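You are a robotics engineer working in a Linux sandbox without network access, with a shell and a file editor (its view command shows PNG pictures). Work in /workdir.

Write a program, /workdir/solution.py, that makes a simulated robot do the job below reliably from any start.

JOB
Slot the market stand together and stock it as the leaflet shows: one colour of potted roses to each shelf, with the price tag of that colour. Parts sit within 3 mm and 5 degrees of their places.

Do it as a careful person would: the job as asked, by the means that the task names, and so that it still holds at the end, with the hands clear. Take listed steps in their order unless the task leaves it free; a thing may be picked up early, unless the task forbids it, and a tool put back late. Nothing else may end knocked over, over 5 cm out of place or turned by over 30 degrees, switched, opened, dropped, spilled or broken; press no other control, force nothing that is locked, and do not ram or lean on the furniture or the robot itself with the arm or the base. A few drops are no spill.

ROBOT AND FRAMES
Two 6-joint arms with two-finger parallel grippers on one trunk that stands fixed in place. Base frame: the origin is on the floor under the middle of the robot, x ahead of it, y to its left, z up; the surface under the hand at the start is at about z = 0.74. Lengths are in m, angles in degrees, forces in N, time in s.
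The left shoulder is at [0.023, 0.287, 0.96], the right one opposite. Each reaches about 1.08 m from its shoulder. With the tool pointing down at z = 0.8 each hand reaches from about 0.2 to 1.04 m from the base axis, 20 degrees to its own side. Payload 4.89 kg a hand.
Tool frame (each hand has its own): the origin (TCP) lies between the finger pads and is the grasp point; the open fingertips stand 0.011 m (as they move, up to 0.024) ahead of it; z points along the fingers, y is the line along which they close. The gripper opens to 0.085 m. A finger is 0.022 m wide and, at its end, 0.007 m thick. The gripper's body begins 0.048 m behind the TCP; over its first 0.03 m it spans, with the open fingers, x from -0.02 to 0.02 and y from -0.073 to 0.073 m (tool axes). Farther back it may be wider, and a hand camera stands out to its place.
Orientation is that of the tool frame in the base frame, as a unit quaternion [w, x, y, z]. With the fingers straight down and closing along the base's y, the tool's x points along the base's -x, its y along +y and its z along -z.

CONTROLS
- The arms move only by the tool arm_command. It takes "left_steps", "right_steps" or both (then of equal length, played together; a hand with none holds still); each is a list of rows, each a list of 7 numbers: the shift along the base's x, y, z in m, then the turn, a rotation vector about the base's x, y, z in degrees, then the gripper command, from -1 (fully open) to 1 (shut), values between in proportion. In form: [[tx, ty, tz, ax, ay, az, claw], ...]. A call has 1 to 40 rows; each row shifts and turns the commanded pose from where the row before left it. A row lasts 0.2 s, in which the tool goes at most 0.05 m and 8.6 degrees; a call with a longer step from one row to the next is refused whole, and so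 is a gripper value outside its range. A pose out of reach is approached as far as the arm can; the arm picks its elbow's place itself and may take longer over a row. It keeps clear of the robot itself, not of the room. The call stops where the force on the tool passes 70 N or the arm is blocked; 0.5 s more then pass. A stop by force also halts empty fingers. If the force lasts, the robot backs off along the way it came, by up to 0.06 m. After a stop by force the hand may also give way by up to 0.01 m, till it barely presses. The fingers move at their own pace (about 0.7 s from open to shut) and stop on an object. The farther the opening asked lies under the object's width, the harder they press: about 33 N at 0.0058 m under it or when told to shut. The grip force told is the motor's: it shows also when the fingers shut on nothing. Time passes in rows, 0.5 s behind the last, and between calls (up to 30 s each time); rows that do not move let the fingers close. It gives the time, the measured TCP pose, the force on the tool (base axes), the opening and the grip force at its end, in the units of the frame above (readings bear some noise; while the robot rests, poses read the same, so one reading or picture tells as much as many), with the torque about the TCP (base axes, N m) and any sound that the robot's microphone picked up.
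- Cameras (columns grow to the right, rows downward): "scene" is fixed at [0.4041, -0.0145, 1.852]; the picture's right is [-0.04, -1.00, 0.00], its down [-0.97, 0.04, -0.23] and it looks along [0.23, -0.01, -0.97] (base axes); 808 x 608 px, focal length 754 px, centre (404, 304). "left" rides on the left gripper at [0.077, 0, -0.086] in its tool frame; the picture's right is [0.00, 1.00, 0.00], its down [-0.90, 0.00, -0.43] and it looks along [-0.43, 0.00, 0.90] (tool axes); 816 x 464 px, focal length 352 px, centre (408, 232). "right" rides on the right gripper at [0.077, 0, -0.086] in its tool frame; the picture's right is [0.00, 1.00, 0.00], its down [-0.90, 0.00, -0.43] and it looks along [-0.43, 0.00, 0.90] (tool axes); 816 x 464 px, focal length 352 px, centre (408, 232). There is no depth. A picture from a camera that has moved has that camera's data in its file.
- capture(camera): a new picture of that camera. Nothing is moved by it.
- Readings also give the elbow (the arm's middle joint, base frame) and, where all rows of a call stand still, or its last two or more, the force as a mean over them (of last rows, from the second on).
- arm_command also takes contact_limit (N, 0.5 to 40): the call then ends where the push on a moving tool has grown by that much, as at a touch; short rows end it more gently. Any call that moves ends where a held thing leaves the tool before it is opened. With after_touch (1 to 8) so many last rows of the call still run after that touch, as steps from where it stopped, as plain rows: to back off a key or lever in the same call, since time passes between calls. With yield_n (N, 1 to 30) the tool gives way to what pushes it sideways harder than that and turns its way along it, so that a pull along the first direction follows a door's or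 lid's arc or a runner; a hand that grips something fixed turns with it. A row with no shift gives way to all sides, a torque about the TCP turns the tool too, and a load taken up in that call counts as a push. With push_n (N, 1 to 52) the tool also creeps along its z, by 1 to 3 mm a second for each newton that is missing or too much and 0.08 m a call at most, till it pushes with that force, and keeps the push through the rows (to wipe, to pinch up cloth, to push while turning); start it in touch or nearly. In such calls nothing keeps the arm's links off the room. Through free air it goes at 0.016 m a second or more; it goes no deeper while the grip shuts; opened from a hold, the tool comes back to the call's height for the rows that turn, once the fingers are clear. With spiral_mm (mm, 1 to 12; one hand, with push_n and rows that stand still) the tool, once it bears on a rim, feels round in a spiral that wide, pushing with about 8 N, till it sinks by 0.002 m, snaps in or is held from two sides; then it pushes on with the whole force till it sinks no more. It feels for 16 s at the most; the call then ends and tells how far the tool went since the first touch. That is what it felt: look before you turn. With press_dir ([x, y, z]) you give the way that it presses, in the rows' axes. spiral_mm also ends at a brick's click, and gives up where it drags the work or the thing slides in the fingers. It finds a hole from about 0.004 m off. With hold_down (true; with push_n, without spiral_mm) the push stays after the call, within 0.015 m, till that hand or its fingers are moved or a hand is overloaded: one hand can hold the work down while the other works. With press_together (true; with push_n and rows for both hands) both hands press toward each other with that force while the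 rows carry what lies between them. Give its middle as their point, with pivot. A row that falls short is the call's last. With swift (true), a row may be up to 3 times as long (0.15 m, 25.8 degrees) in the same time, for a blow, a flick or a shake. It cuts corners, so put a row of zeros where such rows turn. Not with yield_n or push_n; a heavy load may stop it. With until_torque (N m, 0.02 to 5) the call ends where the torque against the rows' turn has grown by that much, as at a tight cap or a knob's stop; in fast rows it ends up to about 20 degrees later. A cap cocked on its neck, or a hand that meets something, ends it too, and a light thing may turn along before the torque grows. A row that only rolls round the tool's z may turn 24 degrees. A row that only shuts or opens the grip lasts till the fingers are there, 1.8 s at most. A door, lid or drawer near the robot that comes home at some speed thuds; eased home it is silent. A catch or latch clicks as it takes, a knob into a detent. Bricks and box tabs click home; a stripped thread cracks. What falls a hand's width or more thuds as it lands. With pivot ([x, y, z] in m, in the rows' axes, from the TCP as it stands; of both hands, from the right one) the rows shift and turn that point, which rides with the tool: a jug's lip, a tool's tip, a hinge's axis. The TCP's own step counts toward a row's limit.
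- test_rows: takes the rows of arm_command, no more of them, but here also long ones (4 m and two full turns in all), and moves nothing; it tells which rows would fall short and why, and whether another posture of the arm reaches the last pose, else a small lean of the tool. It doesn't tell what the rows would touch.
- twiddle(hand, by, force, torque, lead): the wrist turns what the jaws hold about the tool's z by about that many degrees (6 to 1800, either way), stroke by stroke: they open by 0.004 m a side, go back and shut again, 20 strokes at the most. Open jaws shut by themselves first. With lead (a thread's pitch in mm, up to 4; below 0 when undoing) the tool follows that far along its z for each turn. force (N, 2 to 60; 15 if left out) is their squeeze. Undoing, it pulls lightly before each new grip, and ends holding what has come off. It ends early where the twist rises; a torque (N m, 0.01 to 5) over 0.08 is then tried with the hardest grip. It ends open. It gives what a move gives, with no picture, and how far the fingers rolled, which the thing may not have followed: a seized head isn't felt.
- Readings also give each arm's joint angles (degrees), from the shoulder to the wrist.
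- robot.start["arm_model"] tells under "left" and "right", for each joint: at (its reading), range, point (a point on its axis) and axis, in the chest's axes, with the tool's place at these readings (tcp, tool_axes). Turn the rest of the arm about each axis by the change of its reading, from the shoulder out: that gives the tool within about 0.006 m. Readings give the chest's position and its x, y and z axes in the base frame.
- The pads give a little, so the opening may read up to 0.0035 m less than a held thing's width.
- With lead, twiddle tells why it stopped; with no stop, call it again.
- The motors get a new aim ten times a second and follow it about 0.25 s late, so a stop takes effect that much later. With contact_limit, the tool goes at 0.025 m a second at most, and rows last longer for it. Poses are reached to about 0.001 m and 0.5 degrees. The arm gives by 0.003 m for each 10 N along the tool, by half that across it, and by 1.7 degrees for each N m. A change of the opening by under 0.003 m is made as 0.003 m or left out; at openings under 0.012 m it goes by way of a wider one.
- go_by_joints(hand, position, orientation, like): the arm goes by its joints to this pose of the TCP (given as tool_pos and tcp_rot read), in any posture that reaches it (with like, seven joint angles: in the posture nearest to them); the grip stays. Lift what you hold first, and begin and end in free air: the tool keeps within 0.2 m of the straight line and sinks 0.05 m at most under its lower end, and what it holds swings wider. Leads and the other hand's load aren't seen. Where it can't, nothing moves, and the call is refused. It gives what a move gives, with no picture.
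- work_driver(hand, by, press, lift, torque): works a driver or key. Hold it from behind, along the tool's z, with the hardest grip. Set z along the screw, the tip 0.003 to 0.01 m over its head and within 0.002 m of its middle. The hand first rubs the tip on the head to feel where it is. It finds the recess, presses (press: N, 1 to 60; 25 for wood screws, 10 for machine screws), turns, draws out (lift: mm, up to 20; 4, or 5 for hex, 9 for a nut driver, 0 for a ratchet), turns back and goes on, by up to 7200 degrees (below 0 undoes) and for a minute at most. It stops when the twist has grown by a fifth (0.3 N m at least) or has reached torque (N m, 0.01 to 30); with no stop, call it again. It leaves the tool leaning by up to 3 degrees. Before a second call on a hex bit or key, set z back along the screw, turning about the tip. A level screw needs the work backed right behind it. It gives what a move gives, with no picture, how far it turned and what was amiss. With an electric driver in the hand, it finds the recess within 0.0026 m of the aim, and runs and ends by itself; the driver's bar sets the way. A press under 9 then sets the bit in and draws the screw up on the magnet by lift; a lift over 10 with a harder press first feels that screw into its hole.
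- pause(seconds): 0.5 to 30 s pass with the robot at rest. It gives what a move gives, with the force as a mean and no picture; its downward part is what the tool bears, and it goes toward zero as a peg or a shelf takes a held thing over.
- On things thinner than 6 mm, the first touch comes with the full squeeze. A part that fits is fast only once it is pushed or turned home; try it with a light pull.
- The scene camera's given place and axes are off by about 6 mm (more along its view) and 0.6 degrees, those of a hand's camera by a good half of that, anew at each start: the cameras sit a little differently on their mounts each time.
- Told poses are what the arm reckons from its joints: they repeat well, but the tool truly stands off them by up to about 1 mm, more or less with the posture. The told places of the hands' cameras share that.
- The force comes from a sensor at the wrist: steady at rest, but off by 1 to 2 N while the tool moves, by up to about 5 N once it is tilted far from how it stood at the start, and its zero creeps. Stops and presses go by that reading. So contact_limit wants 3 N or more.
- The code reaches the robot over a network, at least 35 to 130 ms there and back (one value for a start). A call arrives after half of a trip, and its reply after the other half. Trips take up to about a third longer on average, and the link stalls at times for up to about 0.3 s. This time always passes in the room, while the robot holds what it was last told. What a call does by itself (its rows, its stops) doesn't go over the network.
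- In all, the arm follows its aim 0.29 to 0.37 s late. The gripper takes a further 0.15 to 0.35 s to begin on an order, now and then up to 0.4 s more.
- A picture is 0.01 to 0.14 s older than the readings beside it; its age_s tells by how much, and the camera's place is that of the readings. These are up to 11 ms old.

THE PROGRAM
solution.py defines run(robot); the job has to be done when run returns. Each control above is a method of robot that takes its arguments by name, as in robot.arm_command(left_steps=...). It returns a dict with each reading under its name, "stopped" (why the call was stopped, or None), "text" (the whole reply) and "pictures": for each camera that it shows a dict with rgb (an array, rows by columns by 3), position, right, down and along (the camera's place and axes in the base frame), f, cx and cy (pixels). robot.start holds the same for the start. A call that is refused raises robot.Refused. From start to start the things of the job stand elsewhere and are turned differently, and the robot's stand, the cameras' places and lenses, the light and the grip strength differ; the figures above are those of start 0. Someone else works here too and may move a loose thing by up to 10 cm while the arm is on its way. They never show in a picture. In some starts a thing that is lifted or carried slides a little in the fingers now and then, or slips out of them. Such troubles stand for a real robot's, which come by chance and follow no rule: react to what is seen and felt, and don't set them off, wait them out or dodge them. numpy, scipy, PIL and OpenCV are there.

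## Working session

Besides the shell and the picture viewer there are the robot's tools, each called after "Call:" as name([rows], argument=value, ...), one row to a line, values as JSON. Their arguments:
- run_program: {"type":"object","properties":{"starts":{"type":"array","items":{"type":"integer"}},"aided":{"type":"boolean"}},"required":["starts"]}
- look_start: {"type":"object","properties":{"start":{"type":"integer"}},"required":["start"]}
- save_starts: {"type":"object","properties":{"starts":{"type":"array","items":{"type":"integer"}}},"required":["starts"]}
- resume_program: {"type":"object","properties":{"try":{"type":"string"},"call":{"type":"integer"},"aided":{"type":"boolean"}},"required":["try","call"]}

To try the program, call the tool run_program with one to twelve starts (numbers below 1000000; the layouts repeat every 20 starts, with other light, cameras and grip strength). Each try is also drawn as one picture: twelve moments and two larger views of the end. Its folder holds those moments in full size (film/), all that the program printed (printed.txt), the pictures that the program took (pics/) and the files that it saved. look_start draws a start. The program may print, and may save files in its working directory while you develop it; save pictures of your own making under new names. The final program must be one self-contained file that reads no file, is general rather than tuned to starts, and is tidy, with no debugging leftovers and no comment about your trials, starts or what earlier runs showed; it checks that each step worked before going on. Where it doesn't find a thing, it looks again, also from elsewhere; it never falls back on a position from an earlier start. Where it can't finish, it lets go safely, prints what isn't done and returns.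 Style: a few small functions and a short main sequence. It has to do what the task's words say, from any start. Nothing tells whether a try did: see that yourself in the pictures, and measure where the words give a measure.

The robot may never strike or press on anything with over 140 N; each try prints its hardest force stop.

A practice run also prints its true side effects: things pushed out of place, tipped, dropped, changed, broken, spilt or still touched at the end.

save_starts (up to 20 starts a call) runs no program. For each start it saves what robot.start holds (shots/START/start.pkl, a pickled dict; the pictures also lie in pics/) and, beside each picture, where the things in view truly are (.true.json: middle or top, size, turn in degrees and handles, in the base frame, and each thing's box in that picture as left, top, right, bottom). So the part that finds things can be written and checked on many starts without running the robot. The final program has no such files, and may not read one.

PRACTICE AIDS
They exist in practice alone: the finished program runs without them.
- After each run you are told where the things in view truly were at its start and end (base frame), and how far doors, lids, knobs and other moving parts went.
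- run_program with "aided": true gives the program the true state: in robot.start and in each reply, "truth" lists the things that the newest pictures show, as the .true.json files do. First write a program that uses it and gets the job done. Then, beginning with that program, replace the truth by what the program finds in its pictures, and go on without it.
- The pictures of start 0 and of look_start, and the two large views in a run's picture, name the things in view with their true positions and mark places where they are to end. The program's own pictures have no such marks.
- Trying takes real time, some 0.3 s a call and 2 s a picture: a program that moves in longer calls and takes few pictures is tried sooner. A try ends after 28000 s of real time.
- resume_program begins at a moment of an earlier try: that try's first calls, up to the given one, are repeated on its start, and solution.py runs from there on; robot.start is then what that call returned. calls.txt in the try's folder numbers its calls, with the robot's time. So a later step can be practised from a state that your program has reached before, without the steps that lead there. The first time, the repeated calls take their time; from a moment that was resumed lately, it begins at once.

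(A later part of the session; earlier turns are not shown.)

```bash
cd /workdir && cat src/10_geometry.py src/20_vision.py
```

```text
import contextlib
import itertools
from collections import namedtuple

import cv2
import numpy as np
from scipy.spatial import cKDTree
from scipy.spatial.transform import Rotation

MM = 0.001
TABLE = 0.74
TRAY = TABLE + 0.018


# ---------------------------------------------------------------- poses

def shift(x=0.0, y=0.0, z=0.0):
    T = np.eye(4)
    T[:3, 3] = x, y, z
    return T


def turn(axis, degrees):
    T = np.eye(4)
    T[:3, :3] = Rotation.from_euler(axis, degrees, degrees=True).as_matrix()
    return T


def at(x=0.0, y=0.0, z=0.0, spin=0.0):
    """The pose at a point given in mm, turned about z."""
    return shift(x * MM, y * MM, z * MM) @ turn('z', spin)


def nudge(six):
    """The pose for a shift (m) and a rotation vector (degrees)."""
    T = shift(*six[:3])
    T[:3, :3] = Rotation.from_rotvec(six[3:], degrees=True).as_matrix()
    return T


def as_six(T):
    return np.r_[T[:3, 3], Rotation.from_matrix(T[:3, :3]).as_rotvec(degrees=True)]


def step_to(a, b):
    """The shift and the turn, in the base's axes, that take pose a to pose b."""
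    return np.r_[b[:3, 3] - a[:3, 3], as_six(b @ inv(a))[3:]]


def stepped(T, step):
    return shift(*T[:3, 3]) @ nudge(step) @ shift(*-T[:3, 3]) @ T


def raised(T, height):
    return shift(z=height) @ T


def at_height(T, z):
    return raised(T, z - T[2, 3])


def apply(T, points):
    return np.asarray(points, float) @ T[:3, :3].T + T[:3, 3]


def middle(shape, T):
    return apply(T, (shape.points.min(0) + shape.points.max(0)) / 2)


def resting(shape, T, z):
    """The pose, turned as T is, in which a shape rests at this height with its middle over the origin."""
    return shift(*-middle(shape, T)[:2], z - apply(T, shape.points)[:, 2].min()) @ T


def overlap(shape, T, other, pose):
    """Whether a shape shares so much of its edges with another that both must be one thing."""
    return np.mean(cKDTree(apply(pose, other.points)).query(apply(T, shape.points))[0] < 5 * MM) > 0.35


def distance(a, b):
    return np.linalg.norm(np.subtract(a, b), axis=-1)


def unit(v):
    return v / np.maximum(np.linalg.norm(v, axis=-1, keepdims=True), 1e-12)


inv = np.linalg.inv
SAME, DOWN = np.eye(4), turn('y', 180)


# ---------------------------------------------------------------- shapes of the kit (mm)

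def box(u0, u1, v0, v1):
    return [(u0, v0), (u1, v0), (u1, v1), (u0, v1)]


def slot(u, v, du, dv):
    return box(u - du / 2, u + du / 2, v - dv / 2, v + dv / 2)[::-1]


def disc(u, v, radius, count=28):
    return [(u + radius * np.cos(a), v + radius * np.sin(a)) for a in np.arange(count) * 2 * np.pi / count]


def rounded(du, dv, radius):
    corners = [(1, 1), (-1, 1), (-1, -1), (1, -1)]
    return [(su * (du / 2 - radius) + radius * np.cos(a), sv * (dv / 2 - radius) + radius * np.sin(a))
            for k, (su, sv) in enumerate(corners) for a in np.linspace(k, k + 1, 5) * np.pi / 2]


class Plate:
    """A part cut from sheet: an outline and holes in the sheet's (u, v), between two depths w.

    `axes` names the part's axes that u, v and w run along. Cut edges are dark and faces are light;
    `pale` tells which stretches of the outline are light as well. `labels` lie on both faces and count as dark.
    """

    def __init__(self, rings, depths, axes='xyz', pale=lambda u, v: False, labels=(), pitch=2.5):
        rings = [np.array(ring, float) * MM for ring in rings]
        self.depths = np.array(depths, float) * MM
        self.basis = np.eye(3)[['xyz'.index(a) for a in axes]]
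        self.starts = np.vstack(rings)
        self.ends = np.vstack([np.roll(ring, -1, 0) for ring in rings])
        rows = [row for ring in rings for row in self._edge_samples(ring, pale, pitch * MM)]
        rows += [(point, tangent, face, face, inward, -inward, (True, False)) for label in labels
                 for point, tangent, face, _, inward, _, _ in self._edge_samples(np.array(label) * MM, pale, pitch * MM)
                 if face[2]]
        vectors = np.array([row[:6] for row in rows]) @ self.basis
        self.points, self.tangents = vectors[:, 0], vectors[:, 1]
        self.normals, self.inwards = vectors[:, 2:4], vectors[:, 4:6]
        self.light = np.array([row[6] for row in rows])

    def _edge_samples(self, ring, pale, pitch):
        """Points on the edges, each with its tangent and the normal, inward way and tone of its two faces."""
        w = np.array([0.0, 0.0, 1.0])
        corners = np.c_[ring, np.zeros(len(ring))]
        for a, b, c in zip(corners, np.roll(corners, -1, 0), np.roll(corners, -2, 0)):
            t, t2, length = unit(b - a), unit(c - b), np.linalg.norm(b - a)
            out, tone = np.cross(t, w), pale(*(a + b)[:2] / 2 / MM)
            count = int(np.clip(length / pitch, 1, 8 + length / (4 * pitch)))
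            for s, (depth, up) in itertools.product((np.arange(count) + 1) / (count + 1), zip(self.depths, (-1, 1))):
                yield a + s * (b - a) + depth * w, t, up * w, out, -out, -up * w, (True, tone)
            if t @ t2 < 0.5:
                for s in (0.35, 0.5, 0.65):
                    depth = self.depths @ (s, 1 - s)
                    yield b + depth * w, w, out, np.cross(t2, w), -t, t2, (tone, pale(*(b + c)[:2] / 2 / MM))

    def hides(self, eye, points):
        """Which points the part hides from the eye; all in the part's frame."""
        eye, points = self.basis @ eye, points @ self.basis.T
        ray = points - eye
        reach = 1 - 0.6 * MM / np.linalg.norm(ray, axis=1)
        span = (self.depths - eye[2]) / np.where(np.abs(ray[:, 2:]) < 1e-9, 1e-9, ray[:, 2:])
        near, far = np.maximum(span.min(1), 0), np.minimum(span.max(1), reach)
        covered = np.zeros(len(points), bool)
        through = near < far
        p = (eye[:2] + ray[:, :2] * near[:, None])[through, None]
        d = (ray[:, :2] * (far - near)[:, None])[through, None]
        a, e = self.starts - p, self.ends - self.starts
        det = d[..., 0] * e[:, 1] - d[..., 1] * e[:, 0] + 1e-18
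        along_ray = (a[..., 0] * e[:, 1] - a[..., 1] * e[:, 0]) / det
        along_edge = (a[..., 0] * d[..., 1] - a[..., 1] * d[..., 0]) / det
        met = (along_edge >= 0) & (along_edge < 1) & (along_ray > 0)
        covered[through] = (met.sum(1) % 2 == 1) | (met & (along_ray < 1)).any(1)
        return covered


class Group:
    """Several parts, each with its pose, taken as one rigid shape."""

    def __init__(self, parts):
        self.parts = parts
        self.points = np.vstack([apply(T, shape.points) for shape, T in parts])
        self.tangents, self.normals, self.inwards = (
            np.vstack([getattr(shape, name) @ T[:3, :3].T for shape, T in parts])
            for name in ('tangents', 'normals', 'inwards'))
        self.light = np.vstack([shape.light for shape, _ in parts])

    def hides(self, eye, points):
        return hidden(self.parts, eye, points)


def hidden(things, eye, points):
    """Which points any of the things, each a shape with its pose, hides from the eye."""
    covered = np.zeros(len(points), bool)
    for shape, T in things:
        covered[~covered] = shape.hides(apply(inv(T), eye), apply(inv(T), points[~covered]))
    return covered


SIDE_X = 110
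FOOT_SLOT_Y = (-50, 50)
STEP_Y, STEP_Z = (-62, -12, 38), (26, 62, 98)
POST_Y, POST_Z = 76, 170
HOLE_X, TAG_X = (-74, -21, 32), 78


def side_outline():
    ring = [(-87, 0)]
    for y in FOOT_SLOT_Y:
        ring += [(y - 15, 0), (y - 15, -12), (y + 15, -12), (y + 15, 0)]
    ring += [(89, 0), (89, POST_Z), (POST_Y + 3.1, POST_Z), (POST_Y + 3.1, POST_Z - 14), (POST_Y - 3.1, POST_Z - 14),
             (POST_Y - 3.1, POST_Z), (63, POST_Z)]
    for y, z in zip(STEP_Y[::-1], STEP_Z[::-1]):
        ring += [(y + 25, z), (y + 10, z), (y + 10, z + 6.5), (y - 10, z + 6.5), (y - 10, z), (y - 25, z)]
    return ring


def sign_top(x):
    return 36 + 12 * np.sqrt(1 - (x / 126) ** 2)


def sign_outline():
    ring = [(-126, 0)]
    for x in (-SIDE_X, SIDE_X):
        ring += [(x - 3.2, 0), (x - 3.2, 10), (x + 3.2, 10), (x + 3.2, 0)]
    return ring + [(126, 0)] + [(x, sign_top(x)) for x in np.linspace(126, -126, 29)]


def on_side_tab(u, v):
    return v < -1 or any(abs(u - y) < 11 and v > z + 1 for y, z in zip(STEP_Y, STEP_Z))


FOOT = Plate([rounded(256, 196, 8)] + [slot(x, y, 6.2, 30.2) for x in (-SIDE_X, SIDE_X) for y in FOOT_SLOT_Y], (-18, 0))
SIDE = Plate([side_outline()], (-3, 3), 'yzx', on_side_tab)
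SHELF = Plate([rounded(252, 45, 4), slot(-SIDE_X, 0, 6.5, 20.5), slot(SIDE_X, 0, 6.5, 20.5), slot(TAG_X, 0, 20.3, 3.3)]
              + [disc(x, 0, 13.9)[::-1] for x in HOLE_X], (0, 6))
SIGN = Plate([sign_outline()], (-3, 3), 'xzy')
TAG = Plate([box(-18, 18, 0, 28)], (-1.5, 1.5), 'xzy', lambda u, v: True, [slot(0, 15, 25.9, 16.3)], pitch=1.5)
ROSE = Group([(Plate([disc(0, 0, radius, 16)], heights), SAME)
              for radius, heights in ((12, (0, 10)), (16, (18, 26)), (14.5, (35, 45)), (6, (45, 48)))])
ROSE_HEAD = 36 * MM


# ---------------------------------------------------------------- the gripper's shape

CAMERA_MOUNT = at(77, 0, -86) @ turn('y', -25.53) @ turn('z', 90)
BODY_BOXES = np.array([[(-20, 20), (-73, 73), (-80, -48)], [(-42, 42), (-42, 42), (-190, -75)],
                       [(-56, 97), (-24, 24), (-120, -78)], [(-46, 46), (-46, 46), (-290, -190)]]) * MM


def finger_reach(gap):
    """How far the fingertips stand ahead of the grasp point at this opening."""
    return np.sqrt(57.15 ** 2 - (gap / MM / 2 - 4.9) ** 2) * MM - 0.0328


def finger_boxes(gap):
    """Boxes round both fingers at this opening, in the tool's frame: (box, axis, low or high)."""
    tip, half = finger_reach(gap) / MM, gap / MM / 2
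    one = np.array([[(-11, 11), (half, half + 7), (tip - 6, tip)],
                    [(-11, 11), (half, half + 13), (tip - 39, tip - 6)],
                    [(-15, 15), (half, half + 30), (tip - 59, tip - 39)],
                    [(-20, 20), (0.6 * half, min(half + 45, 73)), (-62, tip - 59)]])
    other = one.copy()
    other[:, 1] = -one[:, 1, ::-1]
    return np.vstack([one, other]) * MM


def gripper_boxes(gap, filled=False):
    """Boxes round the whole gripper; if `filled`, also round the room between the fingertips."""
    fingers = finger_boxes(gap)
    if filled:
        fingers[0, 1, 0] = -gap / 2
    return np.vstack([fingers, BODY_BOXES])


def lowest(boxes, T, way=(0, 0, 1)):
    """For each box at this pose of the tool, the least coordinate that it has along a direction."""
    return way @ T[:3, 3] + (boxes * (way @ T[:3, :3])[:, None]).min(2).sum(1)


# ---------------------------------------------------------------- pictures

TABLE_WOOD = np.array([1.14, 1, 0.775])  # its red, green and blue in neutral light
TINTS = {'red': lambda r, g, b: r - np.maximum(g, b),
         'yellow': lambda r, g, b: np.minimum(r, g) - b,
         'purple': lambda r, g, b: b - g}


class View:
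    """A picture with its camera. `lens` is that camera's mounting error, shared by all its pictures.

    For a hand's camera, the tool's place and opening are given: the tool's reading then fixes the camera's place.
    `gains` undo the camera's colour cast; unless given, they are taken from the table's wood in this picture.
    """

    def __init__(self, picture, lens=np.zeros(6), tcp=None, gap=None, gains=None):
        self.rgb = np.asarray(picture['rgb'], np.uint8)
        self.told = shift(*picture['position'])
        axes = np.column_stack([picture['right'], picture['down'], picture['along']])
        self.told[:3, :3] = Rotation.from_matrix(axes).as_matrix()
        self.f, self.centre = picture['f'], np.array([picture['cx'], picture['cy']]) - 0.5
        self.lens, self.tones, self.found = lens, {}, {}
        self.free = np.zeros(self.rgb.shape[:2], np.uint8)
        self.free[2:-6, 2:-2] = 1
        if tcp is not None:
            self.tool = self.told @ inv(CAMERA_MOUNT)
            self.tool[:3, 3] = tcp
            self.told = self.tool @ CAMERA_MOUNT
            for block in finger_boxes(gap) + (-0.7 * MM, 0.7 * MM):
                pixels = self.project(apply(self.tool, list(itertools.product(*block))))
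                cv2.fillConvexPoly(self.free, cv2.convexHull(pixels.round().astype(np.int32)), 0)
        self.gains = self._balance() if gains is None else gains

    def _balance(self):
        pixels = self.project(np.stack(np.broadcast_arrays(*np.mgrid[0.5:0.95:0.01, -0.55:0.55:0.01], TABLE), -1))
        pixels = pixels.astype(np.float32)
        colours = cv2.remap(cv2.blur(self.rgb, (3, 3)) * self.free[..., None], pixels, None, cv2.INTER_NEAREST)
        colours = colours[(colours.min(2) > 20) & (colours.max(2) < 250)]
        return TABLE_WOOD / np.median(colours / colours[:, 1:2], axis=0) if len(colours) else np.ones(3)

    @property
    def pose(self):
        return self.told @ nudge(self.lens)

    @property
    def eye(self):
        return self.pose[:3, 3]

    def tone(self, colour):
        """An image in which things of this colour are bright; about 0 to 1."""
        if colour not in self.tones:
            raw = (self.rgb * self.gains).astype(np.float32)
            rgb = cv2.GaussianBlur(raw, (0, 0), 0.8)
            if colour in TINTS:
                image = TINTS[colour](*rgb.transpose(2, 0, 1)) / (rgb.max(2) + 8)
            elif colour == 'white':
                rgb *= (0.84, 0.91, 1)  # the pots' white is a warm one, and the trays' grey a cool one
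                image = (rgb.min(2) / 255) ** 2.2 * (rgb.min(2) / (rgb.max(2) + 1)) ** 2
            else:
                image = cv2.GaussianBlur(((raw[..., 1:] / 255) ** 2.2).mean(2), (0, 0), 0.7)
            self.tones[colour] = image
        return self.tones[colour]

    def project(self, points, pose=None):
        local = apply(inv(self.pose if pose is None else pose), points)
        return self.centre + self.f * local[..., :2] / np.maximum(local[..., 2:], 1e-3)

    def rays(self, pixels):
        flat = (np.asarray(pixels, float) - self.centre) / self.f
        return unit(np.concatenate([flat, np.ones_like(flat[..., :1])], -1) @ self.pose[:3, :3].T)

    def steepness(self, points):
        return unit(self.eye - points)[..., 2]

    def sample(self, colour, pixels):
        """The tone at these pixels; nan outside the picture and on the fingers."""
        grid = np.clip(pixels, -9, 9999).astype(np.float32).reshape(len(pixels), -1, 2)
        values = cv2.remap(self.tone(colour), grid, None, cv2.INTER_LINEAR)
        values[cv2.remap(self.free, grid, None, cv2.INTER_NEAREST) == 0] = np.nan
        return values.reshape(pixels.shape[:-1])


def contrast(inside, outside, colour):
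    return inside - outside if colour in TINTS else (inside - outside) / (inside + outside + 0.03)


def best_views(views, points, count=4):
    """The views that show most of these points from near and from above."""
    def merit(view):
        shown = ~np.isnan(view.sample('wood', view.project(points)))
        return np.mean(shown * view.steepness(points) / distance(view.eye, points))
    return sorted(views, key=merit)[-count:]


# ---------------------------------------------------------------- fitting a shape's edges to pictures

def visible_edges(view, shape, T, colour, others):
    """The shape's edge points in sight, their normals in the picture and the sign of the contrast due there."""
    eye = apply(inv(T), view.eye)
    facing = np.einsum('nfk,nk->nf', shape.normals, unit(eye - shape.points)) > 0.02
    keep = facing.any(1) & ~(facing.all(1) & (shape.light[:, 0] == shape.light[:, 1]))
    keep[keep] = ~hidden([(shape, T), *others], view.eye, apply(T, shape.points[keep]))
    index = np.flatnonzero(keep)
    face = np.where(facing[index, 0], 0, 1)
    points = shape.points[index]
    pixels = view.project(apply(T, points))
    along = unit(view.project(apply(T, points + MM * shape.tangents[index])) - pixels)
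    inward = view.project(apply(T, points + MM * shape.inwards[index, face])) - pixels
    across = along[:, ::-1] * (1, -1)
    across *= np.where((across * inward).sum(1) < 0, -1, 1)[:, None]
    sign = np.where(shape.light[index, face], 1, -1)
    if colour not in TINTS:
        shaded = shape.normals[index, face] @ T[2, :3] < 0.7
        sign[shaded & (sign > 0) & ~facing[index].all(1)] = 0
    return points, pixels, across, sign


def match_edges(view, shape, T, colour, others, reach):
    """For each edge point in sight, the best edge within `reach` pixels across it, and that edge's strength.

    From close by, a coloured thing's edges are taken by brightness, since those of its tint shift with the background.
    """
    points, pixels, across, sign = visible_edges(view, shape, T, colour, others)
    if not len(points):
        return points, pixels, across, np.zeros(0)
    due = np.ones(len(points), bool)
    if colour in TINTS and reach <= 2:
        outer, inner = (view.sample(colour, pixels + way * across) for way in (-1.5, 1.5))
        due, colour, sign = sign * (inner - outer) > 0.02, 'wood', 0 * sign
    steps = np.arange(-reach - 1, reach + 1.25, 0.5)
    lines = pixels[:, None, None] + steps[:, None, None] * across[:, None, None] \
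        + np.array([-1.0, 0, 1])[:, None] * (across[:, ::-1] * (1, -1))[:, None, None]
    profile = view.sample(colour, lines).mean(2)
    seen = ~np.isnan(profile).any(1)
    points, pixels, across, sign, due, profile = (a[seen] for a in (points, pixels, across, sign, due, profile))
    slope = profile[:, 2:] - profile[:, :-2]
    if colour not in TINTS:
        slope /= 2 * profile.mean(1, keepdims=True) + 0.03
    strength = np.where(sign[:, None] == 0, np.abs(slope), sign[:, None] * slope)
    steps = steps[1:-1]
    peak = (strength[:, 1:-1] >= strength[:, :-2]) & (strength[:, 1:-1] > strength[:, 2:])
    best = 1 + (peak * strength[:, 1:-1] * np.exp(-0.7 * (steps[1:-1] / reach) ** 2)).argmax(1)
    rows = np.arange(len(best))
    before, top, after = (strength[rows, best + k] for k in (-1, 0, 1))
    offset = steps[best] + 0.25 * np.clip((after - before) / np.maximum(2 * top - before - after, 1e-6), -1, 1)
    return points, pixels + offset[:, None] * across, across, np.where(peak[rows, best - 1] & due, top, 0)


def solve(residuals, x, spread, weight, tolerance, rounds=3):
    """Robust least squares from x on; `spread` tells how far each unknown is expected to lie from zero."""
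    x, free = x.copy(), np.flatnonzero(spread)
    for _ in range(rounds):
        r = residuals(x)
        J = np.column_stack([(residuals(x + 1e-4 * spread * np.eye(len(x))[k]) - r) / 1e-4 for k in free])
        w = weight / (1 + (r / tolerance) ** 2) ** 2
        step = np.linalg.solve(J.T @ (J * w[:, None]) + np.eye(len(free)), -J.T @ (w * r) - x[free] / spread[free])
        x[free] += step * spread[free]
    return x


def fit(views, shape, guess, spread, colour='wood', others=(), reaches=(8, 5, 3, 2, 2), frame=None,
        lens_spread=(0,) * 6):
    """Refine a shape's pose on its edges. Returns the share of its edges in sight that were found, and the pose.

    `spread` gives the guess's doubt along and about the base's axes, or those of `frame` (mm, degrees).
    With `lens_spread` the camera's mounting error is refined as well.
    """
    frame = shift(*middle(shape, guess)) if frame is None else frame
    local = inv(frame) @ guess
    spread = np.r_[spread, lens_spread] * np.tile([MM, MM, MM, 1, 1, 1], 2)
    x = np.r_[np.zeros(6), views[0].lens]
    for reach in reaches:
        found = [match_edges(view, shape, frame @ nudge(x[:6]) @ local, colour, others, reach) for view in views]
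        strength = np.concatenate([f[3] for f in found])
        if len(strength) < 15:
            return 0.0, guess

        def residuals(x):
            T = frame @ nudge(x[:6]) @ local
            poses = [view.told @ nudge(x[6:]) if spread[6:].any() else view.pose for view in views]
            return np.concatenate([((view.project(apply(T, points), pose) - pixels) * across).sum(1)
                                   for view, pose, (points, pixels, across, _) in zip(views, poses, found)])

        x = solve(residuals, x, spread, np.clip(strength / 0.15, 0, 1) ** 2, 0.6 * reach)
        views[0].lens[:] = x[6:]
    return float(np.mean((np.abs(residuals(x)) < 1.0) & (strength > 0.03))), frame @ nudge(x[:6]) @ local


def surest(fits):
    return max(fits, key=lambda pair: pair[0], default=(0.0, None))


# ---------------------------------------------------------------- searching the table

def contrast_maps(views, colour, xs, ys, z):
    """Over a level grid, the mean contrast across an edge for each of 16 ways that it may face."""
    grid = np.stack([*np.meshgrid(xs, ys, indexing='ij'), np.full((len(xs), len(ys)), z)], -1)
    total, count = np.zeros((2, 8) + grid.shape[:2], np.float32)
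    for view in views:
        image = view.sample(colour, view.project(grid))
        image[view.steepness(grid) < 0.6] = np.nan
        for k in range(8):
            dx, dy = np.cos(k * np.pi / 8), np.sin(k * np.pi / 8)
            inside, outside = (cv2.warpAffine(image, np.array([[1, 0, -s * dy], [0, 1, -s * dx]]), image.shape[::-1])
                               for s in (1, -1))
            step = np.clip(contrast(inside, outside, colour) / 0.3, -1, 1)
            total[k] += np.nan_to_num(step)
            count[k] += ~np.isnan(step)
    mean = total / np.maximum(count, min(len(views), 2))
    return np.vstack([mean, -mean])


def upper_edges(shape, rest):
    """A hundred points on the edges of the faces that look up, and the way toward the lighter side at each."""
    index, face = np.nonzero(shape.normals @ rest[2, :3] > 0.85 * np.abs(rest[2, :3]).max())
    some = np.linspace(0, len(index) - 1, 100).astype(int)
    index, face = index[some], face[some]
    lighter = shape.inwards[index, face] @ rest[:3, :3].T * np.where(shape.light[index, face], 1, -1)[:, None]
    return apply(rest, shape.points[index]), np.degrees(np.arctan2(lighter[:, 1], lighter[:, 0]))


def search(views, shape, rests, area, colour='wood', count=8, cell=3 * MM):
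    """Likely poses, the best first, of a shape that rests in one of these ways, shifted over the area and turned."""
    edges = [upper_edges(shape, rest) for rest in rests]
    radius = max(np.linalg.norm(points[:, :2], axis=1).max() for points, _ in edges)
    pad = int(radius / cell) + 2
    xs, ys = (np.arange(low - pad * cell, high + pad * cell, cell) for low, high in area)
    n, m = len(xs) - 2 * pad, len(ys) - 2 * pad
    maps, peaks = {}, []
    for rest, (points, lighter) in zip(rests, edges):
        levels = np.round(points[:, 2] / cell).astype(int)
        maps.update({k: contrast_maps(views, colour, xs, ys, k * cell) for k in set(levels) - set(maps)})
        best, best_yaw = np.zeros((2, n, m), np.float32)
        for yaw in np.arange(0, 360, np.degrees(1.3 * cell / radius)):
            cells = pad + np.round(apply(turn('z', yaw), points)[:, :2] / cell).astype(int)
            score = np.zeros((n, m), np.float32)
            for (i, j), k, way in zip(cells, levels, np.round((lighter + yaw) / 22.5).astype(int) % 16):
                score += maps[k][way, i:i + n, j:j + m]
            best_yaw[score > best] = yaw
            best = np.maximum(best, score)
        for _ in range(count):
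            i, j = np.unravel_index(best.argmax(), best.shape)
            peaks.append((best[i, j], shift(xs[pad + i], ys[pad + j]) @ turn('z', best_yaw[i, j]) @ rest))
            for u, v in [(0, 0), *np.round(apply(turn('z', best_yaw[i, j]), points)[:, :2] / cell)]:
                cv2.circle(best, (int(j + v), int(i + u)), 5, 0, -1)
    return [T for _, T in sorted(peaks, key=lambda peak: -peak[0])[:count]]


def patches(view, colour, tint, least=40):
    """The patches of at least this tint that are wholly in sight: the ray to each, and its half axes in radians."""
    if (colour, tint, least) in view.found:
        return view.found[colour, tint, least]
    mask = cv2.morphologyEx((view.tone(colour) > tint) * view.free, cv2.MORPH_CLOSE, np.ones((3, 3)))
    _, labels, stats, _ = cv2.connectedComponentsWithStats(mask)
    rim = cv2.erode(view.free, np.ones((3, 3))) == 0
    found = view.found[colour, tint, least] = []
    for k in set(np.flatnonzero(stats[:, cv2.CC_STAT_AREA] > least)) - set(labels[rim]):
        rays = view.rays(np.argwhere(labels == k)[:, ::-1])
        weights = (rays @ view.pose[:3, 2]) ** 3
        variances = np.linalg.eigvalsh(np.cov(rays.T, aweights=weights))
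        found.append((unit(weights @ rays), 2 * np.sqrt(np.abs(variances[:0:-1]))))
    return found


def meeting_point(eyes, rays):
    across = np.eye(3) - np.einsum('ni,nj->nij', rays, rays)
    return np.linalg.solve(across.sum(0), np.einsum('nij,nj->i', across, eyes))


def spots(views, colour, tint, least, most):
    """Points over the table where several views see a patch whose half axes lie between these sizes (mm)."""
    sights = [(view.eye, *patch) for view in views for patch in patches(view, colour, tint)]
    if len(sights) < 2:
        return []
    eyes, rays, sizes = map(np.array, zip(*sights))

    def witnesses(point):
        size = sizes * distance(point, eyes)[:, None] / MM
        miss = np.linalg.norm(np.cross(point - eyes, rays), axis=1)
        return set(np.flatnonzero((miss < 3.5 * MM) & (size > least).all(1) & (size < most).all(1)))

    pairs = [list(pair) for pair in itertools.combinations(range(len(rays)), 2)]
    points = [meeting_point(eyes[pair], rays[pair]) for pair in pairs if rays[pair[0]] @ rays[pair[1]] < 0.99]
    groups = [witnesses(point) for point in points if TABLE - 0.01 < point[2] < TABLE + 0.2]
    found = []
    while groups and len(best := max(groups, key=len)) > 1:
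        found.append(meeting_point(eyes[list(best)], rays[list(best)]))
        groups = [group for group in groups if not group & best]
    return found


def table_end(view, side):
    """How far out to this side the view shows the table's wood."""
    xs, ys = np.arange(0.56, 0.9, 0.02), np.arange(-0.2, 1.0, 0.005)
    grid = np.stack(np.broadcast_arrays(xs, side * ys[:, None], TABLE), -1)
    tone = view.sample('yellow', view.project(grid))
    seen = (~np.isnan(tone)).sum(1) > 2
    profile = np.nanmedian(tone[seen], axis=1)
    return ys[seen][profile > 0.7 * np.percentile(profile, 85)].max()
```

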